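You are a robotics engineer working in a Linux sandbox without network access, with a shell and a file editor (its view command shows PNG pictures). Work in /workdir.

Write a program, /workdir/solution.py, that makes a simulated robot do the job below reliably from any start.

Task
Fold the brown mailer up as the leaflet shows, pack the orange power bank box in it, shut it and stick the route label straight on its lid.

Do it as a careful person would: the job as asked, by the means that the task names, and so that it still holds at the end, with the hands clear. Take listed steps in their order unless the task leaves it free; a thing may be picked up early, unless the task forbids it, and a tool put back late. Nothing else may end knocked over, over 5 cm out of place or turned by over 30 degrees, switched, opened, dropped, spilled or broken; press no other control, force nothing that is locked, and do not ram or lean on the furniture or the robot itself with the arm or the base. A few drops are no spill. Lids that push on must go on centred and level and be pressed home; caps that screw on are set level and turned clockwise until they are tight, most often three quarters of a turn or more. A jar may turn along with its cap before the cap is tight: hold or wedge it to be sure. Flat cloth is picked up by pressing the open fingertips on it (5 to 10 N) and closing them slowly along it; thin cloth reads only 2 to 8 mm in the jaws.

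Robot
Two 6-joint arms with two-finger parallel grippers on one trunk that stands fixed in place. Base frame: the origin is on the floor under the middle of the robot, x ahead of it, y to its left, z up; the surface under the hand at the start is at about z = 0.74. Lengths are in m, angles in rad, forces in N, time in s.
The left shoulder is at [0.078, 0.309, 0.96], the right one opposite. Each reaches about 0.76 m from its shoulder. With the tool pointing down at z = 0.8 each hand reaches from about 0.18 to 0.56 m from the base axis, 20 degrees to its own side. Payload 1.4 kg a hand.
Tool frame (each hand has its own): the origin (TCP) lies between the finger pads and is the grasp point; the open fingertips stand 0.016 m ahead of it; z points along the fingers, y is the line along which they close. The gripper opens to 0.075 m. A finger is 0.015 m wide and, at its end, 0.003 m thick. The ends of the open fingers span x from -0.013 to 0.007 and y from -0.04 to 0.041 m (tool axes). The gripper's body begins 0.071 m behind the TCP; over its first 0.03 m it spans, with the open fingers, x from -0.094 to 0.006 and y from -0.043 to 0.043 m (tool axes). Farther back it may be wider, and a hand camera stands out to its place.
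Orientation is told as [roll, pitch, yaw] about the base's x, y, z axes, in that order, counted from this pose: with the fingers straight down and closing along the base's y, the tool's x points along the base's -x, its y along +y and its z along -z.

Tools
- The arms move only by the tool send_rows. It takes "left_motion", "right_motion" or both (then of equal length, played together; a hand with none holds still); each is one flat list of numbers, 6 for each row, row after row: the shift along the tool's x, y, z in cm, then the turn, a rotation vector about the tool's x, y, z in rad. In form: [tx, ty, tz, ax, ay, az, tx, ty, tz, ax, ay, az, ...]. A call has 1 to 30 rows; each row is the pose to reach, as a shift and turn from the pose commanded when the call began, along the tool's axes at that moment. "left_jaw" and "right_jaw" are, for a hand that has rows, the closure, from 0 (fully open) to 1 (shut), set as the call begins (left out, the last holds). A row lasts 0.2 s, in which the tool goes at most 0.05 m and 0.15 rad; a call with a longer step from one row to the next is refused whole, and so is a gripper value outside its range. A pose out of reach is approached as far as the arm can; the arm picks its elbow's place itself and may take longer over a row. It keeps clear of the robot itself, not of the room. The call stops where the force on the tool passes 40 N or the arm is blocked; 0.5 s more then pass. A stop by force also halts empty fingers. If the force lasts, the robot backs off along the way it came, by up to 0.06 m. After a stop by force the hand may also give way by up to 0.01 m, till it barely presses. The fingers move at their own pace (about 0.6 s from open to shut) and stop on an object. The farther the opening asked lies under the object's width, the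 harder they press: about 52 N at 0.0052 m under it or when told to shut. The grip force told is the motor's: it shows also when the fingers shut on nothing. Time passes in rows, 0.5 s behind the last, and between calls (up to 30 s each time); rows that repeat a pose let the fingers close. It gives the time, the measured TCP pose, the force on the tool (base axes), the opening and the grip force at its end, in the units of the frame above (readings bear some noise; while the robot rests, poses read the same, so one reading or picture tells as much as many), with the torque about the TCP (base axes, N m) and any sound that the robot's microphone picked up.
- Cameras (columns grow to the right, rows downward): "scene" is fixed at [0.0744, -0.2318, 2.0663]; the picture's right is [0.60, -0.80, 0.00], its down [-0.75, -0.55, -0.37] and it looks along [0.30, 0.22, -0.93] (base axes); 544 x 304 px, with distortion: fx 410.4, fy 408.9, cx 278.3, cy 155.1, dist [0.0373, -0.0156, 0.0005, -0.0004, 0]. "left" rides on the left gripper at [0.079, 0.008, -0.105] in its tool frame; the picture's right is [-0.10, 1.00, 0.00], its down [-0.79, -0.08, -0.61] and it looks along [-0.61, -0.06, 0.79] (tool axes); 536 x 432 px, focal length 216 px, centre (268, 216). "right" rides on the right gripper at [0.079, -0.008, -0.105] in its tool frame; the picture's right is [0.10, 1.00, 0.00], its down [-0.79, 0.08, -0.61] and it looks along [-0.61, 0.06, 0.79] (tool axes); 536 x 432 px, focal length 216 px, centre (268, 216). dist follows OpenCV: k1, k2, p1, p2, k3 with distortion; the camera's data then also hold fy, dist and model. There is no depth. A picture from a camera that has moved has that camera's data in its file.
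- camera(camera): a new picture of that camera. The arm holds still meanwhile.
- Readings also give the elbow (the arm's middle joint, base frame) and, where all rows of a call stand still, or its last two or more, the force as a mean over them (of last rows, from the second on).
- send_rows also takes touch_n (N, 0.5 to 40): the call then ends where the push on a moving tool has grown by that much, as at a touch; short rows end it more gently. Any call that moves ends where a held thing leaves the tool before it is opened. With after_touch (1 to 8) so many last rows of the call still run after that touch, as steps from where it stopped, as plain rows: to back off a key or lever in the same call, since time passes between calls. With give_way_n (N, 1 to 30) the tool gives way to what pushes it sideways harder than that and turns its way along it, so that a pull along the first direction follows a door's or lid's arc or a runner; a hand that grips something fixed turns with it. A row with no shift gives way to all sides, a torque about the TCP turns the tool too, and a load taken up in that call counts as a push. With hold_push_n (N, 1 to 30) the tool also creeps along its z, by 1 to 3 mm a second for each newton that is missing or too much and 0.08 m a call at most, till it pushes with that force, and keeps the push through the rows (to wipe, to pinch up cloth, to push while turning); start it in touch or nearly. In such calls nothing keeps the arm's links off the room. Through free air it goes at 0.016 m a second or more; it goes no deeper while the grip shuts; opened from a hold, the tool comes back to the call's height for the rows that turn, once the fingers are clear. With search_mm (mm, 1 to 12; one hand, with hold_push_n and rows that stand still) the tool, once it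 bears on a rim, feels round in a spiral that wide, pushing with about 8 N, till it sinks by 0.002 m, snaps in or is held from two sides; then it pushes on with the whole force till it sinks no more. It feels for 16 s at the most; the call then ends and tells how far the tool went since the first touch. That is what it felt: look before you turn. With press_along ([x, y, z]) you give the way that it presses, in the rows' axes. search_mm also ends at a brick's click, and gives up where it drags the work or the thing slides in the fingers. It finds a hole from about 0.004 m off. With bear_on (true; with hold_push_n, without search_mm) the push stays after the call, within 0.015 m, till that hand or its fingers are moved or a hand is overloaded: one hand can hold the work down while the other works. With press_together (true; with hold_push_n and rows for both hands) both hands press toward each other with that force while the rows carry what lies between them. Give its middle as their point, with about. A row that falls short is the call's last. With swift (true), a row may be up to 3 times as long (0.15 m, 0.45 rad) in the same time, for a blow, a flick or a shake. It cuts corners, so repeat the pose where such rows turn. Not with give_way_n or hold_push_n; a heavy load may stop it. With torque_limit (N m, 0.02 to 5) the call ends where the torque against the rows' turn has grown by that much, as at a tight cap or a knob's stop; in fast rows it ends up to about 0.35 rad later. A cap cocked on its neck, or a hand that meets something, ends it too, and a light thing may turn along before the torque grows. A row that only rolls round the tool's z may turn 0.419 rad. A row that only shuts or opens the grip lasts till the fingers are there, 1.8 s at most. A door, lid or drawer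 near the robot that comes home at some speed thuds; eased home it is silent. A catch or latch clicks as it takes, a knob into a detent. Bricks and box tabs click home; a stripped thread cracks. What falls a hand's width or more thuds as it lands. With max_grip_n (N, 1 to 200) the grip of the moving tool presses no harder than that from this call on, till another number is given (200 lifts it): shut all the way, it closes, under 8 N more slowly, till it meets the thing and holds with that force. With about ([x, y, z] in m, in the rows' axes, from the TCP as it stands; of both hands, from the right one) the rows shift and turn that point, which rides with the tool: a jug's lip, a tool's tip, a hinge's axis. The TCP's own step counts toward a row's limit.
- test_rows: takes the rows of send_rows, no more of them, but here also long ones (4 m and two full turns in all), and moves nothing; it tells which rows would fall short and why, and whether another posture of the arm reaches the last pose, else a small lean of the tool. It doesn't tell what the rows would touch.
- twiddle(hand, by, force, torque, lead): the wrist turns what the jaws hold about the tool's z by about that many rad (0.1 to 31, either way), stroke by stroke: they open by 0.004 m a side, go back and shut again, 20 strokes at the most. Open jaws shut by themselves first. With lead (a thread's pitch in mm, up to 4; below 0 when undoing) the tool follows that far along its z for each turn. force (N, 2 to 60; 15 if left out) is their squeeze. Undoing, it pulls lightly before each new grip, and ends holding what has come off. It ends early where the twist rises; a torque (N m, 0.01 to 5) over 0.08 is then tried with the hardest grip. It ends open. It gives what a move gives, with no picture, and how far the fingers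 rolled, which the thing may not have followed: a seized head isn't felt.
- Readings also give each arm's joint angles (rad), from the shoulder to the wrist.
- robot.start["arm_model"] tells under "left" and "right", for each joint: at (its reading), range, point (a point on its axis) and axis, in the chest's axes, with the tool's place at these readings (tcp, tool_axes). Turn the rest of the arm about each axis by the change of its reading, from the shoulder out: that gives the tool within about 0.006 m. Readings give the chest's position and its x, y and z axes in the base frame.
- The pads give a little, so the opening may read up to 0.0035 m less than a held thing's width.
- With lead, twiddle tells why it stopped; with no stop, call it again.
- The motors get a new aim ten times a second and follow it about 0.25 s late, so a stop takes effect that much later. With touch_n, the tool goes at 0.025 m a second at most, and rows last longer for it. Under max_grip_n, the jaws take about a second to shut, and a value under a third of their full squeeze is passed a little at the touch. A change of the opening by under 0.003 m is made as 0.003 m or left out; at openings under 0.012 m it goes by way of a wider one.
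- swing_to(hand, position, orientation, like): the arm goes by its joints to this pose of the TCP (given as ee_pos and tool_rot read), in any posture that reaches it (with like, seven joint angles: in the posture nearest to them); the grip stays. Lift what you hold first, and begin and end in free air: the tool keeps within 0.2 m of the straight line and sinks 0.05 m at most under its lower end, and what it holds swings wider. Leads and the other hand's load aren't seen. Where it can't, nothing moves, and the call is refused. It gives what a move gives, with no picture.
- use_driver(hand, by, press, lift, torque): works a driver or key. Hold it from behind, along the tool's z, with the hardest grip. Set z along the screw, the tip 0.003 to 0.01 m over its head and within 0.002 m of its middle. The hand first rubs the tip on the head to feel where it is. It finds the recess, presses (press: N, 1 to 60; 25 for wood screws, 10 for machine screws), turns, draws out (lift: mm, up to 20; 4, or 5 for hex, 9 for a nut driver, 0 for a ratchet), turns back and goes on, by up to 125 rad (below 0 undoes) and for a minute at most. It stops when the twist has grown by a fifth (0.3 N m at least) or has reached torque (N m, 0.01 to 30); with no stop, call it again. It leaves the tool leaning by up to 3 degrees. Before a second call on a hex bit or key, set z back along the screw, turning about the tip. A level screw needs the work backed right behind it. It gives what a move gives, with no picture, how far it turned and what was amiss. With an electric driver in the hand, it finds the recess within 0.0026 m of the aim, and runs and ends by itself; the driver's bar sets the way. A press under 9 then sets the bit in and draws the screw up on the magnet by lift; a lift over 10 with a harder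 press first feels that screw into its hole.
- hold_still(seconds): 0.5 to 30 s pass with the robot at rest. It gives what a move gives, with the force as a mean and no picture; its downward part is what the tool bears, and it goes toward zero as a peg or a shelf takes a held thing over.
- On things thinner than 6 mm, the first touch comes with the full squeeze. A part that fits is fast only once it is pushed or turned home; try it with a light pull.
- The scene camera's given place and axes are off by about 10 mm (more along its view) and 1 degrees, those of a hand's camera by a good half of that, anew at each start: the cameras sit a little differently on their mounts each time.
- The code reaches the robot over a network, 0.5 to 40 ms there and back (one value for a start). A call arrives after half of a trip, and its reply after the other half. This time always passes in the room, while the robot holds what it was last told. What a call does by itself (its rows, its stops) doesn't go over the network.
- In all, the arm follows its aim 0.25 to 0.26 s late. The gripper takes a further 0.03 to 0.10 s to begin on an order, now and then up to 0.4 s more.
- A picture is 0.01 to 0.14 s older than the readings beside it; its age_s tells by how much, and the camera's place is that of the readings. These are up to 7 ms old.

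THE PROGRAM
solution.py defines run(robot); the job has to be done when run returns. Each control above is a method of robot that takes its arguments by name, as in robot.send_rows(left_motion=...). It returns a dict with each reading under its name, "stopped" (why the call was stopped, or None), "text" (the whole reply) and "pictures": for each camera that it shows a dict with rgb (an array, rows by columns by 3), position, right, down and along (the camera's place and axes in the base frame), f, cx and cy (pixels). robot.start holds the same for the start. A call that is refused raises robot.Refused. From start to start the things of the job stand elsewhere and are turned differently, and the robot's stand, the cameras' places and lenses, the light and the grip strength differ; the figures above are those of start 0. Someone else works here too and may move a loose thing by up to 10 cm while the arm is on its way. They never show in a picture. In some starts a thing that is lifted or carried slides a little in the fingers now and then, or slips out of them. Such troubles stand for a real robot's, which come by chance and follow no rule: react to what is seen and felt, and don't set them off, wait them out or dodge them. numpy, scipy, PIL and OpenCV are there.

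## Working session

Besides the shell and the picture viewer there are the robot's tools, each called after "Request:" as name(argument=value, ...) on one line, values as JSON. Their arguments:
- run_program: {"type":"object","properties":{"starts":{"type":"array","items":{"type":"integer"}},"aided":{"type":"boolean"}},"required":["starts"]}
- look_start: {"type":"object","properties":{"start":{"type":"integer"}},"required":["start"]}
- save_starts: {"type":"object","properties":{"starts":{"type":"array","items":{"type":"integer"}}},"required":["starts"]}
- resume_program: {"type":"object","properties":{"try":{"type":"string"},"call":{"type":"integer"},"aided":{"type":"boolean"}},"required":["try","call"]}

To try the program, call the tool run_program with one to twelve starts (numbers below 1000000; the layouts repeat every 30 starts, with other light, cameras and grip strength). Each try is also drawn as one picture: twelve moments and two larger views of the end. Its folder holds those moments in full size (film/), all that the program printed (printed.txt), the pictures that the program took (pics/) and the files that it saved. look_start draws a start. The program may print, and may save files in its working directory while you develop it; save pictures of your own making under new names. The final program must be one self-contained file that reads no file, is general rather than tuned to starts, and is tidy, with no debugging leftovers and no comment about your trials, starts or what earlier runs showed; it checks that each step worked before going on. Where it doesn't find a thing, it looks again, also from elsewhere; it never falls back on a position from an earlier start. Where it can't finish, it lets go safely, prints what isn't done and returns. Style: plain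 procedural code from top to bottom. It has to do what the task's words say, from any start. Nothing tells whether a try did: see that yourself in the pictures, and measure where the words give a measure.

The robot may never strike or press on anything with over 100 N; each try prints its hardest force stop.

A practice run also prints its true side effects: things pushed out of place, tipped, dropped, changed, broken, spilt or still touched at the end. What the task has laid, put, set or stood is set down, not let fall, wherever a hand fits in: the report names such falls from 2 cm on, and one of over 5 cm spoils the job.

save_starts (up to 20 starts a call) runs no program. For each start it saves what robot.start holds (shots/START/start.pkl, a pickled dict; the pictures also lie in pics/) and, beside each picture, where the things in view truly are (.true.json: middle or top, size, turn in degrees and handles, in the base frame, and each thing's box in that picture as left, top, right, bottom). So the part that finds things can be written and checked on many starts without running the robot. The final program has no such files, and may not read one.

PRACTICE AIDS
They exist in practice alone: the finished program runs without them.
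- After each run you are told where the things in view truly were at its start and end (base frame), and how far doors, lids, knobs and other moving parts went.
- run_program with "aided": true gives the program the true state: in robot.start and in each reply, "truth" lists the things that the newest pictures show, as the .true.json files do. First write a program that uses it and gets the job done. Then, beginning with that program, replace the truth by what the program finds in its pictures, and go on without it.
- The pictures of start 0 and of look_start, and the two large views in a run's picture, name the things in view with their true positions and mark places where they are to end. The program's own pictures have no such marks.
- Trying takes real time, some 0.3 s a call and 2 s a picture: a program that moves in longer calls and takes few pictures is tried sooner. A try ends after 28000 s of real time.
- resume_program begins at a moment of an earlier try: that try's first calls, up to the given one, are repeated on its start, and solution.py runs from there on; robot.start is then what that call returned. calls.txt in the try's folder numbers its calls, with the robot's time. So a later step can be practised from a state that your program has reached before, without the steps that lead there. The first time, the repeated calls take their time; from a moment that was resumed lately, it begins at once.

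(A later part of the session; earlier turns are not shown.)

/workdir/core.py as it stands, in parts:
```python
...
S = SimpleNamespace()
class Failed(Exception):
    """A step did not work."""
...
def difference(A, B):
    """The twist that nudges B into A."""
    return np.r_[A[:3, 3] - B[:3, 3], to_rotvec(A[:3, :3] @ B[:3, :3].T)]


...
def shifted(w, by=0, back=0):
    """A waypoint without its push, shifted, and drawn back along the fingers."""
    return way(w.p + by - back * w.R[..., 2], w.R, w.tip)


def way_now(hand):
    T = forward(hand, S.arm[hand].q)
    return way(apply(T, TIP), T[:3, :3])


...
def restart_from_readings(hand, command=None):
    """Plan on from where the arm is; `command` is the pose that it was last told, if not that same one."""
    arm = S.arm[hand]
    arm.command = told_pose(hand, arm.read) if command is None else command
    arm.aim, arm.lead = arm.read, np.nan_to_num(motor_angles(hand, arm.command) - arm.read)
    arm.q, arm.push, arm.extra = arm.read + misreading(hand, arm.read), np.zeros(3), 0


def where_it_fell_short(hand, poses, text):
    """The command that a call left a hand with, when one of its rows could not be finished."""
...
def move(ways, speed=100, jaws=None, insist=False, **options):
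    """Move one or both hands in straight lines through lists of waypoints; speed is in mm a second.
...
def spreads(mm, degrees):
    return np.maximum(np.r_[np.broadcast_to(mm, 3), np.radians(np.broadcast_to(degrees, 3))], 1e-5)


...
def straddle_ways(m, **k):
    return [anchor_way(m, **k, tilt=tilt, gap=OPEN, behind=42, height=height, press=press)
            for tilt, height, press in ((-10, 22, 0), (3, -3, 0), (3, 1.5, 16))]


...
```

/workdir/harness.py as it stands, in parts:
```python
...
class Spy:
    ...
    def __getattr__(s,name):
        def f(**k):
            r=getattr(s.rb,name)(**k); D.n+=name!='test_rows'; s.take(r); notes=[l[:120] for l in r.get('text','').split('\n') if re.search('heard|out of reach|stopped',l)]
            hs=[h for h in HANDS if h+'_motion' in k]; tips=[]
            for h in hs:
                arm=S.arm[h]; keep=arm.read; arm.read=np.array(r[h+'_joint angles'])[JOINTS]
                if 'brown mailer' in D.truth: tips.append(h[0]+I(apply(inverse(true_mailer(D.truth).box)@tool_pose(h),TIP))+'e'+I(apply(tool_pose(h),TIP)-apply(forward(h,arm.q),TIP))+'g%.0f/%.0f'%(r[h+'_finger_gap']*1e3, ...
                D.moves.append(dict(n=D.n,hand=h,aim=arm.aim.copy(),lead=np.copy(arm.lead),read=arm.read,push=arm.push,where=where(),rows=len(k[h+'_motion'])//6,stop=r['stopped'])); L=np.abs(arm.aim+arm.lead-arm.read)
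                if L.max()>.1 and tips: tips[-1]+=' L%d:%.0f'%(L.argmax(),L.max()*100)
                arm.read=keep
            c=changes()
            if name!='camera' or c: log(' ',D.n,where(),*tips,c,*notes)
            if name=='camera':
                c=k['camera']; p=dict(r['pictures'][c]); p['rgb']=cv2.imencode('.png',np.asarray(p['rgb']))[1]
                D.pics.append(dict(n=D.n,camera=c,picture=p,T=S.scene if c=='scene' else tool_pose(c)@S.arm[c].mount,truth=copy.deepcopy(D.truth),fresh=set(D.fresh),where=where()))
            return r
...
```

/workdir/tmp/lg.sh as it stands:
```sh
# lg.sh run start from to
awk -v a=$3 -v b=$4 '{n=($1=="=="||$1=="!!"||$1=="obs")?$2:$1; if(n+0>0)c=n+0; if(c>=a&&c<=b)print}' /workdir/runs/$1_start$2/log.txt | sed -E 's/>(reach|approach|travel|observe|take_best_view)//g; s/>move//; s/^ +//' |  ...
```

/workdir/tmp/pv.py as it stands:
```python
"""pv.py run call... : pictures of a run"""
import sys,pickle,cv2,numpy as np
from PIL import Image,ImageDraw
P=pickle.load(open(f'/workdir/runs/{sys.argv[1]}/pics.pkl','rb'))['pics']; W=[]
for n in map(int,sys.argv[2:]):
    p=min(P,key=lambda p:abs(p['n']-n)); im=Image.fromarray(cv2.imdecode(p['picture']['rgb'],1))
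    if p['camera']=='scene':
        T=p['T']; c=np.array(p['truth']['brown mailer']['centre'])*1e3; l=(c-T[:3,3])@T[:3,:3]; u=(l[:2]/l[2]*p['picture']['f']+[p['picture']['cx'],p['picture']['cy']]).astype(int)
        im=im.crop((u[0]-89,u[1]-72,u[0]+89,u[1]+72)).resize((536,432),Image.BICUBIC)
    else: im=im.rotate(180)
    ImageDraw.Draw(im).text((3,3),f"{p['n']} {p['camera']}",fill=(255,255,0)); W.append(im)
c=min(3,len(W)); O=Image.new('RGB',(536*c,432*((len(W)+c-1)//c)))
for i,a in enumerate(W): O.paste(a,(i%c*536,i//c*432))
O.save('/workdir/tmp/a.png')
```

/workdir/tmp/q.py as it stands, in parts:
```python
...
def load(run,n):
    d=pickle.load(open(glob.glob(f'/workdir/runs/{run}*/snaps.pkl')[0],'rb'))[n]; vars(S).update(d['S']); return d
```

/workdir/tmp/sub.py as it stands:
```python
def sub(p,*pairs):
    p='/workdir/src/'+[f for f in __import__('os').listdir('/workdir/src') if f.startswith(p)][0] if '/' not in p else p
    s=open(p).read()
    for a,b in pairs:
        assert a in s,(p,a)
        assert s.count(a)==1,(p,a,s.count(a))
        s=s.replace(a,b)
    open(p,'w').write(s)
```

```bash
cd /workdir && cat src/i_walls.py; for r in "39 116 126" "39 222 233" "39 258 267"; do bash tmp/lg.sh 097 $r 210 | sed 's/fold_walls:[0-9]*>//; s/bank(.*//; s/the force on the tool passed its limit//' | grep -v 'wait $'; echo; done
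```

```text
# ---------------------------------------------------------------- the front wall
# A crease springs back by a quarter of its angle and some 17 degrees, even if held for ten seconds: so all are overfolded.

def pinch_rooms(m, hand, **k):
    ways = [anchor_way(m, **k, tilt=tilt, gap=70, behind=10, press=17) for tilt in (0, 32)]
    return [ease(hand, ways, 70), headroom(55, **k), within_table(ways[0].p) - 5]


def plan_pinch(m, hand):
    return search(lambda **k: pinch_rooms(m, hand, **k), **GRIPS, lean=(-35, 0, 35))


def pinch_front():
    """Raise the front wall a little off the table: the outer finger grips its edge and rolls it up about the inner."""
    hand, plan = best_hand(plan_pinch, S.mailer)
    k, rest = agreed(plan), S.mailer.folds['front']
    tilt, gap = np.clip(rest - 8, -2.3, 0), WALL + 6.3
    land(hand, k, tilt, 17)

    def pinching(rolled, press=17, **more):
        return anchor_way(S.mailer, **k, tilt=tilt + rolled, gap=gap - rolled / 15, behind=7.8, press=press, **more)

    move({hand: [pinching(0, toward_outer=0.2 * (tilt < 0))] * 2}, jaws={hand: WALL + 2.3}, max_grip_n=200)
    move({hand: [pinching(rolled) for rolled in (4, 10, 18, 25, 32)]}, 40)
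    wait(5)
    move({hand: [pinching(32, 4), anchor_way(S.mailer, **k, tilt=tilt + 32, gap=OPEN, behind=7.8, height=55)]}, jaws={hand: OPEN})
    observe({'front': (rest + 8, 8)}, 3, [hand])


def overfold_ways(m, along, side, lean):
    return [front_way(m, along, side, lean, angle, press=2) for angle in np.linspace(90, 142, 5)]


def plan_overfold(m, hand):
    return search(lambda **k: [ease(hand, seize_ways(m, **k) + overfold_ways(m, **k), 20), headroom(24, **k)],
                  **GRIPS, lean=(-35, 0, 35))


def fold_front():
    hand, plan = best_hand(plan_overfold, S.mailer)
    k = agreed(plan)
    make_room(hand, overfold_ways(S.mailer, **k))
    seize(hand, k)
    move({hand: overfold_ways(S.mailer, **k)}, 60)
    wait(9)
    move({hand: [front_way(S.mailer, **k, angle=angle, press=1) for angle in np.linspace(142, 87, 5)]}, 60)
    let_go(hand)
    observe({'front': (84, 6)}, 4, [hand])


# ---------------------------------------------------------------- the back wall
# The mailer lies with its lid to the left. The left hand pushes the wall up while the right holds the base down.

def tilt_ways(m, **k):
    """Turning the front wall outward lifts the back of the blank off the table."""
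    return [front_way(m, **k, angle=angle, press=1) for angle in (65, 46, 27, 45, 62)]


def straddle_ways(m, **k):
    return [anchor_way(m, **k, tilt=tilt, gap=OPEN, behind=42, height=height, press=press)
            for tilt, height, press in ((-10, 22, 0), (3, -3, 0), (3, 1.5, 16))]


def prop_ways(m, along, side, lean):
    """The shut fingers go down behind the front wall and pin the base; they lean out of the lid's way only then."""
    return placed(crease_frame(m, 'front'), [
        way(along * Y - behind * X + height * Z, across(angle, side, lean), push=-press * Z) for behind, height, angle, press in
        ((42, 85, 80, 0), (42, 8, 80, 0), (32, 5, 56, 0), (31, -2, 56, 0), (31, 3, 56, 12))])


def creep_ways(m, along, side, lean_out, lean):
    """In under the lid, to just behind the back wall."""
    return placed(crease_frame(m, 'back'), [
        way(out * X - along * Y + height * Z, across(angle, side, mix(lean_out, lean, share))) for out, height, angle, share in
        ((245, 55, 32, 0), (195, 42, 22, 0), (130, 38, 15, 0.5), (35, 38, 10, 1))])


def plough_ways(m, angles, along, side, lean, **_):
    return placed(crease_frame(m, 'back'), [
        way(47 * ray(angle) + 4.5 * ray(angle - 90) - along * Y, across(10 + 0.42 * (angle - 60), side, lean),
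            push=ray(angle + 90) * (angle - 50) / 17) for angle in angles])


def plan_tilt(m):
    return search(lambda **k: [ease('right', seize_ways(m, **k) + tilt_ways(m, **k), 5), ease('right', straddle_ways(m, **k), OPEN),
                               within_table(straddle_ways(m, **k)[-1].p) - 10, headroom(58, **k)],
                  **GRIPS, lean=(-30, 0, 30))


def plan_prop(m):
    return search(lambda **k: [ease('right', prop_ways(m, **k)), within_table(prop_ways(m, **k)[-1].p) - 10, headroom(62, **k)],
                  **GRIPS, lean=(-30, 0, 30))


def plan_plough(m, along):
    return search(lambda **k: [ease('left', creep_ways(m, along, **k) + plough_ways(m, (70, 110, 160), along, **k))],
                  side=[1, -1], lean_out=(-35, 0, 35), lean=(-30, 0, 30))


def raise_back():
    """Get the left fingertip behind the back wall, and bend the wall up far enough to stay clear of the table."""
    holder = agreed(plan_tilt(S.mailer))
    k = dict(agreed(plan_plough(S.mailer, holder['along'])), along=holder['along'])
    reach('left', creep_ways(S.mailer, **k), 0)
    seize('right', holder)
    S.unsure = {'front': 70, 'back': 45, 'lid': 0}
    move({'right': tilt_ways(S.mailer, **holder)[:3]}, 40)
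    move({'left': creep_ways(S.mailer, **k)}, 80)
    move({'right': tilt_ways(S.mailer, **holder)[3:]}, 40)
    set_jaws('right', OPEN, 200)
    move({'right': straddle_ways(S.mailer, **holder)}, 30)
    check_arrival('right', 22)
    S.mailer, S.arm['left'].busy = moved(S.mailer, S.mailer.box @ pose(-12 * Y)), True
    observe({'back': (40, 10), 'lid': (0, 8), 'front': (70, 8)}, 10)
    drive({'left': plough_ways(S.mailer, (60, 80, 95, 106), **k)}, 15)
    wait(7)
    move({'left': plough_ways(S.mailer, (80, 60), **k) + creep_ways(S.mailer, **k)[:1:-1]}, 80)
    move({'right': [shifted(way_now('right')), shifted(way_now('right'), 85 * Z)]})
    S.arm['left'].busy = S.arm['right'].busy = False
    observe({'back': (50, 8), 'lid': (0, 6), 'front': (72, 6)}, 4, ['right'])


def fold_back():
    holder = agreed(plan_prop(S.mailer))
    k = dict(agreed(plan_plough(S.mailer, holder['along'])), along=holder['along'])
    reach('left', creep_ways(S.mailer, **k)[2:], 0)
    props = approach('right', lambda m: prop_ways(m, **holder), 0)
    S.unsure = {'front': 68, 'back': 90, 'lid': -20, 'back ear+': -35, 'back ear-': -35}
    move({'right': props}, 50)
    check_arrival('right', 18)
    move({'left': creep_ways(S.mailer, **k)[3:] + plough_ways(S.mailer, [70], **k)}, 70)
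    drive({'left': plough_ways(S.mailer, (84, 98, 113, 128, 142, 154), **k)}, 27)
    for _ in range(5):
        drive({'left': plough_ways(S.mailer, [163], **k)}, 42)
        wait(2)
    ways = plough_ways(S.mailer, (142, 128, 113, 98, 84), **k)
    move({'left': ways[:3] + [shifted(ways[3]), shifted(ways[4]), shifted(ways[4], 20 * Z, 50)]}, 70)
    move({'right': [props[2], shifted(props[2], back=50), shifted(props[2], 45 * Z, 50)]})
    observe({'back': (90, 8), 'lid': (-20, 10), 'front': (68, 7), 'back ear+': (-35, 15), 'back ear-': (-35, 15)}, 4, HANDS)


def station_for_walls():
    planners = [plan_prop, lambda m: plan_plough(m, plan_prop(m).options['along'])]
    if S.mailer.folds['back'] < 35:
        planners += [plan_tilt, lambda m: best_hand(plan_overfold, folded(m, {'front': 50}))[1]]
    return station(folded(S.mailer, {'front': 80}), np.array([410, 60, 0]), planners)


def work_on_walls():
    folds = S.mailer.folds
    if folds['front'] < 23 or folds['front'] < 30 and S.failed_step == carry_by_front:
        awkward = best_hand(plan_pinch, S.mailer)[1].room < 16 - 3 * S.tries[shove_blank] - 8 * (folds['front'] > 12)
        return attempt(shove_blank if awkward else pinch_front)
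    goal = station_for_walls()
    if folds['front'] < 38 or goal is not S.mailer.box:
        return attempt(carry_by_front, goal)
    if folds['front'] < (74 if folds['back'] < 35 else 58):
        return attempt(fold_front)
    attempt(raise_back if folds['back'] < 35 else fold_back)


obs 116 sl err(1,0,-0) fr25/25
== 116 carry_by_front (410,140,0) at (389,212,-69) t=197 cpu=32
117 carry_by_front>gather>land l(-29,-78,51)e(-1,1,0)g75/0 
obs 119 sl err(1,0,-0) fr25/25
120 carry_by_front>gather>land l(-32,-79,9)e(-4,3,-2)g75/0 
121 carry_by_front>gather>land>settle l(-30,-77,9)e(-1,2,-1)g75/0 
122 carry_by_front>gather>land l(-27,-72,5)e(5,1,2)g75/0  stopped in row 4 (left hand):  at 40 N (the readings are from after the stop); the
!! 122 carry_by_front went wrong: stopped in row 4 (left hand):  at 40 N (the readings are from after the stop); the commanded pose is now the measured one
123 with_both_hands>back_off l(-27,-76,4)e(1,-0,1)g75/0 
124 with_both_hands>back_off>set_jaws l(-27,-76,4)e(1,-0,1)g75/0 
125 with_both_hands>back_off l(-26,-73,61)e(4,-0,1)g75/0 
126 with_both_hands>back_off r(595,-436,236)e(0,0,1)g75/0 

obs 222 slr err(0,-1,-0) 
223 fold_back r(-32,-18,9)e(-4,3,4)g0/41 L3:16 fr=57
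224 fold_back l(-31,71,45)e(-4,-0,1)g0/43 ba=70
225 fold_back>drive l(-31,59,48)e(-3,-1,0)g0/43 ba=85
226 fold_back>drive l(-27,49,51)e(1,0,2)g0/42 ba=97
227 fold_back>drive l(-29,34,48)e(-1,-3,2)g0/43 ba=114
228 fold_back>drive l(-29,24,43)e(-1,-2,2)g0/43 ba=128
229 fold_back>drive l(-29,18,39)e(-1,2,5)g0/42 ba=136 li=-10 be+=-2 be-=-2
230 fold_back>drive l(-30,13,33)e(-2,2,7)g0/43 L4:11 ba=143 li=-22 be+=-16 be-=-16
231 fold_back>drive l(-29,10,35)e(0,2,15)g0/43 L4:18 ba=149 li=-30 be+=-38 be-=-38 stopped in row 1 (left hand):  at 43 N (the readings are from after the s
!! 231 fold_back went wrong: stopped in row 1 (left hand):  at 43 N (the readings are from after the stop); the commanded pose is now the measured one
232 with_both_hands>back_off l(-30,12,30)e(0,0,1)g0/43 be+=-35 be-=-35
233 with_both_hands>back_off>set_jaws l(-30,12,30)e(0,0,1)g0/43 

258 fold_back>drive l(-35,19,27)e(-7,6,0)g0/43 ba=145 li=-25 be+=-24 be-=-24
259 fold_back>drive l(-34,15,23)e(-7,5,4)g0/43 F(-16,18,26) ba=152 li=-35 be+=-42 be-=-42
260 fold_back>wait ba=160 li=-47 be+=-73 be-=-73
261 fold_back>drive l(-35,12,17)e(-7,3,-2)g0/43 F(-14,20,28) L3:11 li=-49 be+=-77 be-=-77
262 fold_back>wait box(1,-2,1)
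263 fold_back>drive l(-36,12,16)e(-7,3,-3)g0/43 F(-12,20,31) L3:12 ba=161 be+=-79 be-=-79
265 fold_back>drive l(-37,14,20)e(-6,2,0)g0/43 L3:12 ba=160 li=-47 be+=-76 be-=-76 box(2,-3,-1) stopped in row 1 (left hand):  at 42 N (the readings are fro
!! 265 fold_back went wrong: stopped in row 1 (left hand):  at 42 N (the readings are from after the stop); the commanded pose is now the measured one
266 with_both_hands>back_off l(-34,14,19)e(0,1,1)g0/43 be+=-74 be-=-74
267 with_both_hands>back_off>set_jaws l(-35,14,19)e(-0,1,1)g0/44 
```

```bash
cd /workdir && PYTHONPATH=tmp python - <<'E'
from sub import sub
sub('i_',
("((-10, 22, 0), (3, -3, 0), (3, 1.5, 16))]","((-10, 22, 0), (3, -3, 0), (3, 1.5, 16), (3, 3, 0), (3, 85, 0))]"),
("    move({'right': straddle_ways(S.mailer, **holder)}, 30)\n","    straddle = straddle_ways(S.mailer, **holder)\n    move({'right': straddle[:3]}, 30)\n"),
("move({'right': [shifted(way_now('right')), shifted(way_now('right'), 85 * Z)]})","move({'right': straddle[3:]})"))
E
for r in "39 488 522" "39 540 551" "21 512 521"; do bash tmp/lg.sh 097 $r 200 | sed 's/pack_and_shut:[0-9]*>//; s/the force on the tool passed its limit//' | grep -v 'wait $'; echo; done; cat src/k_bank.py
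```

```text
488 carry_by_side>carry>make_room>park>command_anew 
489 carry_by_side>carry l(-84,-3,21)e(-8,4,-3)g9/34 box(73,11,8)
obs 491 sl err(-1,2,0) 
== 491 let_go left 30 65 at (421,136,-83) t=817 cpu=91
492 let_go l(-85,-3,24)e(-3,2,-0)g9/34 box(4,6,1)
493 let_go>set_jaws l(-83,-2,25)e(-1,0,1)g30/0 
494 let_go l(-81,-35,77)e(3,-2,0)g30/0 
== 494 pack_bank at (421,136,-83) t=824 cpu=95
plan 14 side=-1 turned=0 lean=0
495 pack_bank>take_bank l(-407,99,72)e(-2,1,-4)g75/0 
496 pack_bank>take_bank>command_anew 
498 pack_bank>take_bank l(-406,100,11)e(-2,1,0)g75/0 
499 pack_bank>take_bank>grasp>set_jaws l(-407,101,10)e(-1,2,-1)g49/14 
501 pack_bank l(-408,105,60)e(2,4,4)g29/0  stopped in row 4 (left hand): the held thing left the tool; the commanded pose is now the measured one
!! 501 pack_bank went wrong: stopped in row 4 (left hand): the held thing left the tool; the commanded pose is now the measured one
502 with_both_hands>back_off r(597,-311,236)e(1,-1,1)g26/0 
503 with_both_hands>back_off>set_jaws r(595,-310,236)e(1,1,1)g46/0 
504 with_both_hands>back_off l(-409,104,62)e(-2,1,1)g0/7 
505 with_both_hands>back_off>set_jaws l(-409,103,62)e(-2,1,1)g0/7 
obs 506 s err(-1,2,0) 
508 with_both_hands>park l(-396,-171,235)e(1,0,1)g0/7 
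509 with_both_hands>park>command_anew 
== 509 pack_bank at (427,133,-82) t=850 cpu=99
plan 14 side=-1 turned=0 lean=0
510 pack_bank>take_bank l(-402,99,74)e(-1,-1,-2)g75/0 
512 pack_bank>take_bank l(-404,99,11)e(-1,-1,0)g75/0 
513 pack_bank>take_bank>grasp>set_jaws l(-405,101,11)e(0,-0,-0)g49/15 
515 pack_bank l(-405,102,54)e(2,0,-2)g49/15 bank(470,546,798,108,0)
516 pack_bank l(-1,2,87)e(-1,0,-5)g49/15 bank(426,134,831,99,1)
obs 518 sl err(-0,1,0) 
519 pack_bank l(-2,-1,84)e(-3,1,-8)g49/15 bank(423,135,829,98,1)
520 pack_bank>set_bank_down l(-3,-3,16)e(-4,2,-4)g49/15 bank(421,136,761,99,1)
521 pack_bank>set_bank_down l(-0,-1,13)e(-2,-0,2)g49/15 bank(424,134,758,99,1)
522 pack_bank>set_bank_down>set_jaws l(-2,-0,14)e(-2,1,3)g62/0 

540 fold_wing r(105,42,118)e(6,-7,-3)g0/43 wi+=42
541 fold_wing>drive r(91,35,120)e(4,-5,-2)g0/43 wi+=66
542 fold_wing>drive r(72,34,120)e(3,-1,-1)g0/43 wi+=100
543 fold_wing>drive r(59,38,120)e(3,-1,-1)g0/43 wi+=127
544 fold_wing>drive r(48,44,118)e(-1,-1,-1)g0/42 wi+=153
545 fold_wing>drive r(47,45,120)e(0,1,1)g0/44 
547 fold_wing r(131,30,121)e(1,-1,-1)g0/43 wi+=90
548 fold_wing>release_tuck l(-4,69,182)e(4,1,-0)g2/24 li=-19 tu=42 bank(429,132,759,99,1)
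549 fold_wing>release_tuck>set_jaws l(-4,68,182)e(3,1,-0)g24/0 li=-21 box(3,-0,-0) left hand out of reach, approached as far as the arm can: row 1 (row 1: the arm can't take that po
!! 549 fold_wing went wrong: the arm fell short of a pose
550 with_both_hands>back_off r(129,32,121)e(-1,-1,-0)g0/43 
551 with_both_hands>back_off>set_jaws r(129,32,121)e(-1,-1,-0)g0/43 

512 fold_wing>drive r(71,26,124)e(-3,1,2)g0/39 wi+=105
513 fold_wing>drive r(63,34,118)e(2,-3,-3)g0/39 tu=87 wi+=119
514 fold_wing>drive r(54,41,117)e(2,-3,-2)g0/38 wi+=144 box(-1,2,2)
515 fold_wing>drive r(54,41,115)e(2,-3,-4)g0/38 
516 fold_wing>wait wi+=146
517 fold_wing r(134,23,121)e(0,-1,-1)g0/39 wi+=86
518 fold_wing>release_tuck l(-3,61,181)e(4,0,1)g2/22 li=-18 tu=49
519 fold_wing>release_tuck>set_jaws l(-3,60,180)e(3,0,1)g25/0 li=-20 left hand out of reach, approached as far as the arm can: row 1 (row 1: the arm can't take that pose from this p
!! 519 fold_wing went wrong: the arm fell short of a pose
520 with_both_hands>back_off r(132,24,122)e(-1,-0,-1)g0/39 
521 with_both_hands>back_off>set_jaws r(132,24,122)e(-1,-0,-1)g0/38 

# ---------------------------------------------------------------- the power bank box

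def bank_way(T, side, lean, up=0):
    return placed(T, [way((up - 4) * Z, pointing(sin(lean) * X - cos(lean) * Z, side * X))])[0]


def take_bank(hand, k):
    """Grip the power bank box by its long sides, after a last look at it; give the pose that it had."""
    T = S.things['bank'][0]
    reach(hand, [bank_way(T, **k, up=65)], OPEN)
    del S.things['bank']
    seen = find_bank(look(hand), T)
    if seen is None or np.linalg.norm(difference(seen, T)[:3]) > 18:
        raise Failed('the power bank box is not where it was')
    move({hand: [bank_way(seen, **k, up=40), bank_way(seen, **k)]}, 60)
    grasp(hand, 15, 44, 54)
    S.arm[hand].load = np.c_[apply(inverse(pose_of(bank_way(seen, **k))) @ seen, np.outer([-35, 0, 35], X)), [27] * 3]
    S.bank_taken = (k, seen)
    return seen


def set_bank_down(hand, k, T):
    if not 44 < S.arm[hand].gap < 54:
        raise Failed('the power bank box has slipped out')
    move({hand: [bank_way(T, **k, up=6)]}, 60)
    move({hand: [bank_way(T, **k, up=-3)]}, 25)
    set_jaws(hand, 62, 200)
    S.arm[hand].busy, S.arm[hand].load = False, NO_LOAD
    move({hand: [bank_way(T, **k, up=85)]}, 80)
    return find_bank(look(hand), T)


def put_bank_back(hand):
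    k, T = S.bank_taken
    reach(hand, [bank_way(T, **k, up=45)], None)
    set_bank_down(hand, k, T)


def bank_is_clear():
    """Whether the power bank box lies well to the left of where the mailer will be folded, and in easy reach."""
    T = S.things['bank'][0]
    return apply(T, BANK * [(1, 1, 0), (1, -1, 0), (-1, 1, 0), (-1, -1, 0)])[:, 1].min() > 450 and 410 < T[0, 3] < 540


def room_at_bank(hand, T, side, lean):
    return ease(hand, [bank_way(T, side, lean, up) for up in (3, 65)], OPEN, at='bank')


def park_bank():
    here = S.things['bank'][0]
    others = [block for name, block in S.things.items() if name != 'bank'] + blocks_of(S.mailer)

    def place(x, y, turned):
        return pose(x * X + y * Y + (TABLE + 15) * Z, pointing(Z, here[:3, 0], turned))

    def plan(m, hand):
        def rooms(side, lean, **where):
            there = place(**where)
            ends = apply(there, np.outer([-30, 0, 30], X))
            return [room_at_bank(hand, T, side, lean) for T in (here, there)] + [
                within_table(ends).min(1) - 25, gap_to_blocks((ends, np.full(3, 40)), others), ends[..., 1].min(1) - 495]
        return search(rooms, 16, side=[1, -1], lean=(-45, 0, 45), x=(435, 470, 515), y=(500, 550, 640), turned=(-120, 0, 120))

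    hand, best = best_hand(plan, S.mailer)
    k = agreed(best)
    there = place(k.pop('x'), k.pop('y'), k.pop('turned'))
    here = take_bank(hand, k)
    move({hand: [bank_way(T, **k, up=22) for T in (here, there)]}, 120)
    seen = set_bank_down(hand, k, there)
    S.things['bank'] = (find(find_bank, 'the power bank box') if seen is None else seen, BANK)


def in_mailer(m, turned):
    return m.box @ pose(18 * Z, pointing(Z, X, turned))


def plan_packing(m, hand):
    here, walls = S.things['bank'][0], blocks_of(m, 'lid', 'wing', 'tuck', 'outer', 'top', 'inner')
    return search(lambda turned, **k: [
        room_at_bank(hand, here, **k),
        ease(hand, [bank_way(in_mailer(m, turned), **k, up=up) for up in (0, 40, 80)], 55, walls)],
        side=[1, -1], turned=[0, 180], lean=(-35, 0, 35))


def pack_bank():
    hand, plan = best_hand(plan_packing, S.mailer)
    k = agreed(plan)
    turned = k.pop('turned')
    park(OTHER[hand])
    here = take_bank(hand, k)
    move({hand: [bank_way(here, **k, up=45)]}, 80)
    ways = approach(hand, lambda m: [bank_way(in_mailer(m, turned), **k, up=78)], None)
    move({hand: ways})
    there = in_mailer(S.mailer, turned)
    seen = set_bank_down(hand, k, there)
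    if seen is None:
        raise Failed('the power bank box is not to be seen in the mailer')
    S.packed = True
    observe()
```

```bash
cd /workdir && grep -h "out of reach" runs/097_start{39,21,38}/calls.txt runs/097_start{39,21,38}/log.txt | cut -c1-400 | head -8; python - <<'E'
import pickle,numpy as np,sys
sys.path.insert(0,'.')
import core
np.set_printoptions(precision=3,suppress=True,linewidth=200)
print(core.LOW,core.HIGH)
for s,ns in ((39,(548,549)),(21,(518,519))):
    for m in pickle.load(open(f'runs/097_start{s}/moves.pkl','rb')):
        if m['n'] in ns: print(s,m['n'],m['hand'],'aim',m['aim'],'lead',m['lead'],'read',m['read'])
E
sed -n '/^def joint_margin/,/^def /p;/^def motor_angles/,/^def /p;/^def told_pose/,/^def /p' src/b_arm.py; grep -n '^LOW\|^HIGH' src/*.py; python -c "
import pickle
st=pickle.load(open('/workdir/shots/0/start.pkl','rb'))
print([j['range'] for j in st['arm_model']['left']['joints']])"
```

```text
  549 pack_and_shut:2666>fold_wing>release_tuck>set_jaws l(-4,68,182)e(3,1,-0)g24/0 li=-21 box(3,-0,-0) left hand out of reach, approached as far as the arm can: row 1 (row 1: the arm can't take that pose from this posture; 
  519 pack_and_shut:2666>fold_wing>release_tuck>set_jaws l(-3,60,180)e(3,0,1)g25/0 li=-20 left hand out of reach, approached as far as the arm can: row 1 (row 1: the arm can't take that pose from this posture; 
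  972 fold_sides:2660>roll_side>seat_tab>set_jaws r(92,-5,5)e(-5,-8,-10)g16/0  right hand out of reach, approached as far as the arm can: row 1 (row 1: the arm can't take that pose from this posture;
  1029 fold_sides:2660>roll_side>seat_tab>set_jaws r(90,-3,4)e(-3,-6,-11)g15/0  right hand out of reach, approached as far as the arm can: row 1 (row 1: the arm can't take that pose from this posture;
[-2.58 -1.53  0.04 -1.53  0.04 -2.05] [3.01 2.05 2.85 1.53 3.1  2.05]
39 548 left aim [ 0.113  0.236  2.023  0.157  0.723 -1.229] lead [-0.007  0.024 -0.022  0.024 -0.021  0.014] read [ 0.11   0.244  2.019  0.145  0.728 -1.232]
39 549 left aim [ 0.113  0.236  2.023  0.157  0.723 -1.229] lead [-0.007  0.024 -0.022  0.024 -0.021  0.014] read [ 0.11   0.244  2.018  0.15   0.724 -1.234]
21 518 left aim [0.075 0.247 2.137 0.04  1.065 1.743] lead [-0.01   0.022 -0.022  0.026 -0.02   0.012] read [0.075 0.25  2.14  0.016 1.073 1.747]
21 519 left aim [0.075 0.247 2.137 0.04  1.065 1.743] lead [-0.01   0.022 -0.022  0.026 -0.02   0.012] read [0.075 0.25  2.135 0.03  1.072 1.747]
def told_pose(hand, q):
    """The pose that the robot reports, or must be told, for motor angles."""
    return FOOT[hand] @ inverse(S.arm[hand].foot) @ forward(hand, q)


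def motor_angles(hand, told):
def motor_angles(hand, told):
    return posture(hand, S.arm[hand].foot @ inverse(FOOT[hand]) @ told)


def joint_margin(q):
def joint_margin(q):
    """How far postures keep from the joints' ends, in rad; below 0 if out of reach."""
    return np.nan_to_num(np.minimum(q - LOW, HIGH - q), nan=-1).min(-1)


def load_torques(axes, points, place, force):
src/b_arm.py:6:LOW = np.array([-2.58, -1.53, 0.04, -1.53, 0.04, -2.05])
src/b_arm.py:7:HIGH = np.array([3.01, 2.05, 2.85, 1.53, 3.10, 2.05])Traceback (most recent call last):
  File "<string>", line 4, in <module>
    print([j['range'] for j in st['arm_model']['left']['joints']])
                               ~~~~~~~~~~~~~~~~~~~~~~~^^^^^^^^^^
KeyError: 'joints'
```

```bash
cd /workdir && PYTHONPATH=tmp python - <<'E'
from sub import sub
sub('c_',
("""            for hand in aims:
                restart_from_readings(hand)
                S.arm[hand].command, S.arm[hand].lost = where_it_fell_short(hand, poses[hand][first:], reply['text']), True
            raise Failed('the arm fell short of a pose')
""","""            reached = {hand: where_it_fell_short(hand, poses[hand][first:], reply['text']) for hand in aims}
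            lacking = max(np.linalg.norm(difference(T, S.arm[hand].command) / spreads(2, 1)) for hand, T in reached.items())
            for hand in aims:
                if lacking > 1:
                    restart_from_readings(hand)
                S.arm[hand].command, S.arm[hand].lost = reached[hand], True
            if lacking > 1:
                raise Failed('the arm fell short of a pose')
"""))
E
grep -n 'def spreads' -A3 src/*.py; sed -i "s/notes=\[l\[:120\] for l/notes=[l[:400 if 'out of reach' in l else 120] for l/" harness.py
for r in "45 98 112" "45 126 137" "45 150 160" "45 292 302" "21 192 212"; do bash tmp/lg.sh 097 $r 170 | sed 's/fold_walls:[0-9]*>//; s/the force on the tool passed its limit//; s/(the readings.*//' | grep -v 'wait $'; echo; done
```

```text
src/d_vision.py:219:def spreads(mm, degrees):
src/d_vision.py-220-    return np.maximum(np.r_[np.broadcast_to(mm, 3), np.radians(np.broadcast_to(degrees, 3))], 1e-5)
src/d_vision.py-221-
src/d_vision.py-222-
98 shove_blank r(-142,80,38)e(-4,4,-2)g0/39 
obs 100 sr err(0,-1,0) fr0/-0
101 shove_blank r(-129,78,39)e(2,-2,-1)g0/40 box(77,-17,-7)
obs 103 sr err(-1,-0,-0) fr0/-0
== 103 pinch_front at (526,123,93) t=198 cpu=34
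plan 11 along=28 side=-1 lean=-15
104 pinch_front>land l(25,-96,49)e(19,-2,15)g75/0 
obs 107 slr err(-0,-1,-0) fr0/-0
108 pinch_front>land l(30,-70,17)e(-10,1,8)g75/0 box(-2,2,0) stopped in row 3 (left hand):  at 40 N 
!! 108 pinch_front went wrong: stopped in row 3 (left hand):  at 40 N 
109 with_both_hands>back_off l(27,-71,17)e(2,-2,2)g75/0 
110 with_both_hands>back_off>set_jaws l(29,-72,16)e(3,-1,1)g75/0 
111 with_both_hands>back_off l(69,-75,16)e(3,-7,-34)g75/0 L2:23  stopped in row 5 (left hand):  at 40 N (the reading
!! 111 back_off went wrong: stopped in row 5 (left hand):  at 40 N 
112 with_both_hands>back_off r(-129,75,41)e(-1,0,-0)g0/39 

126 with_both_hands>park l(388,312,235)e(-0,-1,1)g75/0 
127 with_both_hands>park r(-610,347,236)e(-1,1,2)g0/39 
128 with_both_hands>park>command_anew 
== 128 pinch_front at (524,122,93) t=232 cpu=37
plan 12 along=28 side=-1 lean=-15
129 pinch_front>land l(23,-93,44)e(17,-5,9)g75/0 
obs 131 sl err(-1,-0,0) fr-0/-0
132 pinch_front>land l(27,-68,6)e(-10,-1,-3)g75/0 
133 pinch_front>land>settle l(27,-75,4)e(-1,-1,-5)g75/0 
134 pinch_front>land>settle l(28,-74,6)e(-2,-0,-3)g75/0 
135 pinch_front>land l(28,-77,3)e(0,1,1)g74/0 L4:15 
136 pinch_front l(30,-81,4)e(5,2,2)g63/1 L4:14 
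137 pinch_front l(34,-46,2)e(-24,5,-18)g62/0 

obs 151 sl err(-0,-0,0) fr0/0
152 pinch_front>land l(25,-99,28)e(22,-2,19)g75/0 box(-1,-3,-1)
153 pinch_front>land>settle l(27,-93,7)e(17,-0,-2)g75/0 L3:10 
154 pinch_front>land>settle l(28,-83,50)e(5,0,41)g75/0 L3:11 
155 pinch_front>land l(26,-97,9)e(21,-2,8)g75/0 L4:18  stopped in row 8 (left hand):  at 45 N 
!! 155 pinch_front went wrong: stopped in row 8 (left hand):  at 45 N 
156 with_both_hands>back_off l(28,-92,7)e(0,0,7)g75/0 
157 with_both_hands>back_off>set_jaws l(28,-92,7)e(0,0,7)g75/0 
158 with_both_hands>back_off l(39,-70,25)e(-21,-2,-30)g75/0 L2:15  stopped in row 5 (left hand):  at 40 N (the readi
!! 158 back_off went wrong: stopped in row 5 (left hand):  at 40 N 
159 with_both_hands>back_off r(-608,350,235)e(-0,0,1)g0/40 
160 with_both_hands>back_off>set_jaws r(-608,350,235)e(-0,0,1)g0/39 

obs 292 slr err(1,-1,-0) 
293 raise_back>seize r(-28,-59,37)e(-1,-1,0)g45/0 
294 raise_back>seize>grasp>set_jaws r(-27,-57,37)e(1,-0,-0)g3/26 fr=81
296 raise_back r(-26,-81,18)e(1,-2,-0)g3/26 fr=48 box(-1,-5,0) tilt21
297 raise_back l(-28,108,41)e(5,9,1)g0/39 fr=51 li=-2 tu=-2 ou-=2 box(5,-8,-1) tilt24
298 raise_back r(-28,-63,34)e(3,-8,1)g3/26 fr=87 tilt24
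299 raise_back>set_jaws r(-31,-49,28)e(-4,-5,-6)g75/0 fr=82 li=-0 box(-2,-13,-1) tilt22
300 raise_back r(-22,-21,10)e(8,9,5)g75/0 L1:14 ba=33 li=2 box(1,8,1) stopped in row 16 (right hand):  at 40 N (the 
!! 300 raise_back went wrong: stopped in row 16 (right hand):  at 40 N 
301 with_both_hands>back_off l(-31,102,29)e(-0,-1,-1)g0/39 
302 with_both_hands>back_off>set_jaws l(-31,102,29)e(-0,-1,-1)g0/39 

193 fold_front l(-31,-27,22)e(-3,4,-2)g3/27 fr=139 fe+=-3 fe-=-3 box(-2,10,2)
194 fold_front>wait fe+=-7 fe-=-7
195 fold_front l(-34,-53,37)e(0,-6,-1)g3/26 fr=88 fe+=-1 fe-=-1 ou-=2 box(4,-15,-2) tilt2
196 fold_front>let_go l(-33,-53,39)e(-1,-2,1)g3/26 box(-1,3,0) tilt2
197 fold_front>let_go>set_jaws l(-32,-54,40)e(-0,-3,2)g30/0 fr=83
198 fold_front>let_go l(-34,-57,88)e(1,-3,1)g30/0 
199 fold_front l(3,-45,116)e(-0,2,-0)g30/0 
obs 201 sl err(-1,0,-0) 
== 201 raise_back at (364,160,11) t=358 cpu=63
plan 22 along=-28 side=-1 lean=14
plan -8 side=1 lean_out=7 lean=-8
!! 201 raise_back went wrong: there is no room for the hand
202 with_both_hands>back_off l(2,-44,116)e(-1,2,-0)g30/0 
203 with_both_hands>back_off>set_jaws l(2,-44,117)e(-1,2,0)g50/0 
204 with_both_hands>back_off r(-290,-624,246)e(-1,-7,11)g75/0 
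205 with_both_hands>back_off>set_jaws r(-289,-625,246)e(1,-8,11)g75/0 
obs 207 sl err(-1,0,-0) 
208 with_both_hands>park l(-97,364,236)e(0,-1,2)g50/0 
== 208 carry_by_front (350,60,-30) at (364,160,11) t=373 cpu=68
209 carry_by_front>seize l(25,-60,78)e(-2,1,-1)g45/0 
obs 211 sl err(-1,1,0) 
212 carry_by_front>seize l(25,-54,38)e(-2,1,1)g45/0 
```

```bash
cd /workdir && PYTHONPATH=tmp python - <<'E'
from sub import sub
sub('i_',("room < 16 - 3 * S.tries[shove_blank] - 8","room < 16 - 3 * max(0, S.tries[shove_blank] - 2) - 8"))
E
cat src/m_label.py; sed -n '/^def find_label/,/^def /p' src/d_vision.py; bash tmp/lg.sh 097 21 583 620 170 | sed 's/label_lid:[0-9]*>//' | grep -v 'wait $'
```

```text
# ---------------------------------------------------------------- the label
# The right hand takes the label by its free end, sloping so that the far end meets the lid first. The left rubs it down.

SLOPE = 33
ON_LID = pose([21, -1, 61.5])       # in the mailer's frame, as the leaflet shows


def label_way(frame, bearing, side, depth, up, back=0, tilt=30):
    """The fingertips `depth` along a label from its free end, and `up` over it."""
    fingers, camera_side = sin(bearing) * X + cos(bearing) * Y, side * (cos(bearing) * X - sin(bearing) * Y)
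    R = turn(X, -np.squeeze(tilt)) @ pointing(fingers, camera_side)
    return placed(frame, [shifted(way((depth - LABEL[1]) * Y + up * Z, R), back=back)])[0]


def picking_ways(label, tilt, **k):
    return [label_way(label, **k, depth=depth, up=up + 12 * cos(tilt), tilt=tilt) for depth, up in ((-12, -6.4), (14, -6.4), (14, 55))]


def laying_way(frame, slope, up=0, back=0, **k):
    """Holding the label at a slope, with its far end where it belongs."""
    return label_way(frame, **k, depth=74 - 64 * cos(slope), up=64 * sin(slope) + up, back=back)


def rubbing_ways(m, x, y, bearing, rise, roll):
    ways = [aimed(m, 'left', apply(m.box, [x, y, ON_LID[2, 3] + up]), bearing, rise, roll, -press * Z)
            for up, press in ((9, 0), (0, 0), (0, 7), (9, 0))]
    return [shifted(ways[0], 20 * Z, 35)] + ways


def plan_label(m):
    label, frame = S.things['feeder'][0] @ inverse(FEEDER_AT), m.box @ ON_LID
    holding = search(lambda tilt, **k: [ease('right', picking_ways(label, tilt, **k), 24, at='feeder'), ease('right', [
        laying_way(frame, *how, **k) for how in ((SLOPE, 30), (8, 0), (8, 4, 35))], 10)],
        tilt=(30, 30, 50), bearing=(-28, 0, 28), side=[1, -1])
    tilt = holding.options.pop('tilt')
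    other = stance_at('right', [laying_way(frame, 8, up, back, **holding.options)
                                for up, back in ((4, 0), (40, 0), (40, 35))], 12)     # to rise at all, it must be told to rise far
    rubbing = search(lambda **k: [ease('left', rubbing_ways(m, 21, 20, **k) + rubbing_ways(m, 21, 7, **k), 0, blocks_of(m), other) + 5,
                                  ease('left', rubbing_ways(m, 37, -28, **k)) + 5],
                     bearing=(90, 150, 200), rise=(45, 70, 85), roll=(-110, 0, 110))
    return SimpleNamespace(room=min(holding.room, rubbing.room), options=(tilt, holding.options, rubbing.options))


def see_label(near, stages):
    """Look at the label from over it with the left camera."""
    postures = looks_at('left', near[:3, 3], 170, 260, 50)
    cameras = (forward('left', postures) @ S.arm['left'].mount)[:, :3, 3]
    corners = apply(near, LABEL * [(1, 1, 0), (1, -1, 0), (-1, 1, 0), (-1, -1, 0)])
    costs = [hidden(eye, corners, balls_now('right')).sum() - 2 * unit(eye - near[:3, 3])[2] for eye in cameras]
    for i in np.argsort(costs + 0.1 * np.linalg.norm(postures - S.arm['left'].q, axis=1))[:2]:
        travel('left', postures[i], 0)
        seen = find_label(look('left'), near, stages)
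        if seen is not None:
            return seen
    raise Failed('the label is not to be seen')


def stick_label():
    tilt, k, rubbing = agreed(plan_label(S.mailer))
    label = S.things['feeder'][0] @ inverse(FEEDER_AT)
    postures = looks_at('right', label[:3, 3], 150, 230, 50)
    begin = posture('right', pose_of(picking_ways(label, tilt, **k)[0]))
    travel('right', postures[np.linalg.norm(postures - begin, axis=1).argmin()], 24)
    label = find_label(look('right'), label, [(21, 3, 9, 3), (3, 0.5, 3, 0.5)])
    if label is None:
        S.things['feeder'] = (find(find_feeder, 'the label feeder') @ FEEDER_AT, FEEDER)
        raise Failed('the label is not where it was')
    S.things['feeder'] = (label @ FEEDER_AT, FEEDER)
    ways = reach('right', picking_ways(label, tilt, **k), 24)
    settle('right')
    move({'right': ways[1:2]}, 40)
    settle('right')
    grasp('right', 15, -1, 3)
    move({'right': ways[2:]}, 40)
    sloping = pose([0, 37 - 37 * cos(SLOPE), 37 * sin(SLOPE)], turn(X, -SLOPE))
    held = inverse(pose_of(laying_way(np.eye(4), SLOPE, **k))) @ sloping
    S.arm['right'].load = np.c_[apply(held, [(-15, 18, 0), (15, 18, 0)]), [24, 24]]
    reach('right', [laying_way(S.mailer.box @ ON_LID, SLOPE, 30, **k)], None)
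    settle('right')
    held = inverse(tool_pose('right')) @ see_label(tool_pose('right') @ held, [(15, 3, 15, 3), (3, 0.5, 3, 0.5)])
    observe()
    frame = S.mailer.box @ ON_LID @ sloping @ inverse(pose_of(laying_way(np.eye(4), SLOPE, **k)) @ held)
    frame = pose([*frame[:2, 3], TABLE + ON_LID[2, 3]], turn(Z, yaw_of(frame)))
    S.arm['right'].load = NO_LOAD
    move({'right': [laying_way(frame, SLOPE, 16, **k)]}, 40)
    settle('right')
    S.labelled = True
    move({'right': [laying_way(frame, slope, **k) for slope in (SLOPE, 28, 21, 14, 8)]}, 30)
    reach('left', rubbing_ways(S.mailer, 21, 20, **rubbing), 0)
    move({'left': rubbing_ways(S.mailer, 21, 20, **rubbing) + rubbing_ways(S.mailer, 21, 7, **rubbing)[1:4]}, 40)
    move({'right': [laying_way(frame, 8, 4, **k)]}, jaws={'right': 12}, max_grip_n=200)
    S.arm['right'].busy = False
    wait(0.5)
    move({'right': [laying_way(frame, 8, 4, 35, **k)]}, 30)
    move({'left': rubbing_ways(S.mailer, 21, 7, **rubbing)[1::-1]})


def rub_label():
    rubbing = agreed(plan_label(S.mailer))[2]
    for hand in HANDS:
        park(hand)
    observe()
    dabs = [rubbing_ways(S.mailer, 21 + x, y, **rubbing) for y in (-28, -5, 24) for x in (-16, 16)]
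    reach('left', dabs[0], 0)
    move({'left': [w for ways in dabs for w in ways[1:]] + dabs[-1][:1]}, 60)
    off = inverse(S.mailer.box @ ON_LID) @ see_label(S.mailer.box @ ON_LID, [(21, 3, 15, 3), (3, 0.5, 3, 0.5)])
    print(f'The label lies {np.linalg.norm(off[:2, 3]):.0f} mm and {abs(yaw_of(off)):.0f} degrees off its place.')
    S.rubbed = True


obs 583 slr err(-0,-3,-0) li91/88
== 583 stick_label at (435,130,-80) t=1001 cpu=122
plan 12 _=30 bearing=-25 side=-1 bearing=150 rise=70 roll=0
584 stick_label r(429,-37,113)e(0,-0,-1)g24/0 
586 stick_label r(410,-68,78)e(-2,2,-1)g24/0 
587 stick_label>settle r(411,-67,78)e(-1,1,-1)g24/0 
588 stick_label>settle r(411,-67,78)e(-0,1,-1)g24/0 
589 stick_label r(409,-41,79)e(-0,-1,0)g24/0 
590 stick_label>grasp>set_jaws r(409,-39,79)e(2,-1,0)g1/0 label(491,-269,822,-70,0)
592 stick_label r(407,-41,140)e(0,0,-0)g1/0 label(486,-269,869,-69,33)
593 stick_label>make_room>park l(-406,-168,233)e(2,1,-1)g0/39 
594 stick_label r(20,-23,126)e(-2,1,-0)g1/0 label(436,113,856,-79,34)
595 stick_label>settle r(20,-21,127)e(-1,0,1)g1/0 
596 stick_label>settle r(21,-19,128)e(1,0,2)g1/0 label(441,113,858,-80,33)
597 stick_label>see_label l(10,43,199)e(2,-5,-0)g0/39 
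obs 601 slr err(-0,-2,-0) 
602 stick_label r(19,-13,112)e(-1,1,-0)g1/0 label(446,115,842,-80,34)
603 stick_label r(21,-21,71)e(0,-1,0)g1/0 label(443,110,811,-81,12)
604 stick_label l(12,23,125)e(-0,-1,1)g0/40 
605 stick_label l(20,2,61)e(-3,1,-1)g0/39 label(442,110,807,-81,2)
606 stick_label r(23,-23,71)e(-1,-2,-4)g12/0 
608 stick_label r(35,-48,90)e(2,-0,-0)g12/0 label(440,110,801,-81,1)
609 stick_label l(14,15,123)e(5,-3,-1)g0/39 
== 609 rub_label at (436,130,-80) t=1053 cpu=123
plan 12 _=30 bearing=-25 side=-1 bearing=150 rise=70 roll=0
610 rub_label>park l(-406,-170,236)e(-0,-0,2)g0/39 
611 rub_label>park r(581,-342,234)e(2,-2,-0)g12/0 
612 rub_label>park r(578,-344,235)e(-0,1,1)g12/0 
obs 613 s err(0,-2,-0) 
614 rub_label l(-3,-28,123)e(-3,-3,-0)g0/39 
615 rub_label l(-1,-11,64)e(-42,21,-60)g0/39 L2:53 
616 rub_label l(34,23,88)e(-3,-7,-35)g0/39 L3:15 
617 rub_label l(30,29,123)e(2,-3,-0)g0/40 
618 rub_label>see_label l(52,35,138)e(-3,2,-4)g0/39 
!! 619 The label lies 1 mm and 1 degrees off its place.
!! 619 Done.
620 with_both_hands:1499>back_off l(53,35,139)e(-2,1,-3)g0/40 
```

```bash
cd /workdir && cat src/e_room.py; python tmp/pv.py 097_start21 585 598 599 600 613 619
```

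```text
# ---------------------------------------------------------------- seeing the other things
# Label frame: origin in its middle, y from the end that stands out of the feeder to the other.
# Leaflet frame: origin in the middle of its foot, y toward its back.

BANK = np.array([55, 25, 15.0])
LABEL = np.array([30, 37, 0.0])
FEEDER = np.array([60, 59, 37.5])
FEEDER_AT = pose([0, 46, -37.5])
LEAFLET = np.array([210, 164, 8.0])
LEAFLET_AT = pose([0, 0, 0], turn(X, 56)) @ pose([0, 164, -8])
GRID = np.stack(np.meshgrid(np.arange(100, 1000, 4.0), np.arange(-700, 900, 4.0), [TABLE], indexing='ij'), -1)[:, :, 0]


def largest_part(mask):
    _, parts, stats, _ = cv2.connectedComponentsWithStats(mask.astype(np.uint8))
    return (parts == 1 + stats[1:, cv2.CC_STAT_AREA].argmax()) if len(stats) > 1 else mask


def find_table(view):
    """Where on the grid the table is."""
    bare = cv2.morphologyEx(is_table(sample(view.rgb, project(view, GRID)[0])).astype(np.uint8), cv2.MORPH_OPEN, np.ones((3, 3)))
    bare = largest_part(cv2.dilate(bare, np.ones((1, 61)))) & (bare > 0)
    if bare.sum() < 10000:
        return None
    low, high = np.percentile(GRID[bare], [0.3, 99.7], axis=0)
    return ((GRID >= low) & (GRID <= high)).all(-1)


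def within_table(points):
    """How far points lie inside the table's edges."""
    low, high = S.edges
    return np.minimum(points[..., :2] - low, high - points[..., :2]).min(-1)


def find_leaflet(view):
    def outline(frame):
        points, outward = block_outline(view, frame @ LEAFLET_AT @ pose(8 * Z), LEAFLET * [1, 1, 0], 100)
        low = points[:, 2] < TABLE + 90
        return points[low], outward[low]

    frame, score = search_outline(view, on_table(720, 80, -90), outline, whiteness(view.rgb) * ~is_card(view.rgb),
                                  is_table(view.rgb), [(300, 15, 24, 4), (16, 4, 4, 1)])
    return frame if score > 0.3 else None


def find_bank(view, near=None):
    """The pose of the power bank box where it lies flat: on the table, or about where it is expected.

    Under glare it is as pale as the card, so away from the mailer and the leaflet any warm colour counts.
    """
    taken = cv2.dilate(silhouette(view, S.mailer), np.ones((5, 5)))
    for T, half in [S.things[name] for name in ('leaflet', 'feeder') if name in S.things]:
        cv2.fillConvexPoly(taken, project(view, block_outline(view, T, half + 8)[0])[0].astype(np.int32), 1)
    red, blue = view.rgb[..., 0], view.rgb[..., 2]
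    warm = np.clip((red - 1.25 * blue - 20) / 25, 0, 1) * (taken == 0)
    orange = cv2.morphologyEx(np.maximum(orangeness(view.rgb), warm), cv2.MORPH_CLOSE, np.ones((3, 3)))
    if near is None:
        spot = cv2.boxFilter(sample(orange, project(view, GRID + 25 * Z)[0]) * shrunk(S.table, 5), -1, (21, 21))
        near, stages = pose(GRID.reshape(-1, 3)[spot.argmax()] + 15 * Z), [(42, 7, 90, 10)]
    else:
        stages = [(24, 4, 18, 6)]
    frame, score = search_outline(view, near, lambda T: block_outline(view, T, BANK), orange, 1 - orange,
                                  stages + [(6, 2, 8, 2), (2, 0.5, 2, 0.5)])
    return frame if score > 0.4 else None


def find_label(view, near, stages):
    """The label's pose, about where it is expected."""
    light = np.clip(view.rgb[..., 2] / max(np.percentile(sample(view.rgb[..., 2], project(
        view, apply(near, np.random.default_rng(0).uniform(-LABEL, LABEL, (200, 3))))[0]), 90), 120), 0, 1)
    white = np.clip((light - 0.5) / 0.35, 0, 1)
    frame, score = search_outline(view, near, lambda T: block_outline(view, T, LABEL), white, 1 - white, stages)
    return frame if score > 0.3 else None


def find_feeder(view):
    """The pose of the label on its feeder."""
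    white = whiteness(view.rgb) * ~is_card(view.rgb)
    dark = (view.rgb.max(-1) < 150) & ~is_table(view.rgb) & ~is_card(view.rgb)
    top = project(view, GRID + 75 * Z)[0]
    spot = np.minimum(cv2.boxFilter(sample(white, top), -1, (15, 15)), 1.5 * cv2.boxFilter(
        sample(dark.astype(np.float32), top), -1, (41, 41))) * cv2.erode(S.table.astype(np.uint8), np.ones((9, 9)))
    around = cv2.boxFilter(sample(is_table(view.rgb).astype(np.float32), top), -1, (71, 71))
    near = pose(GRID.reshape(-1, 3)[(spot * around ** 2).argmax()] + 75 * Z, turn(Z, -90))
    near, score = search_outline(view, near, lambda T: block_outline(view, T @ FEEDER_AT, FEEDER), dark,
                                 is_table(view.rgb), [(24, 6, 180, 6), (6, 2, 4, 2)])
    return find_label(view, near, [(21, 3, 9, 3), (3, 1, 3, 1)]) if score > 0.25 else None


def find_blank(view):
    box, score = search_mailer(view, mailer(on_table(420, 80, 0), FLAT), [(270, 15, 180, 6), (12, 4, 4, 1)])
    return box if score > 0.3 else None
```

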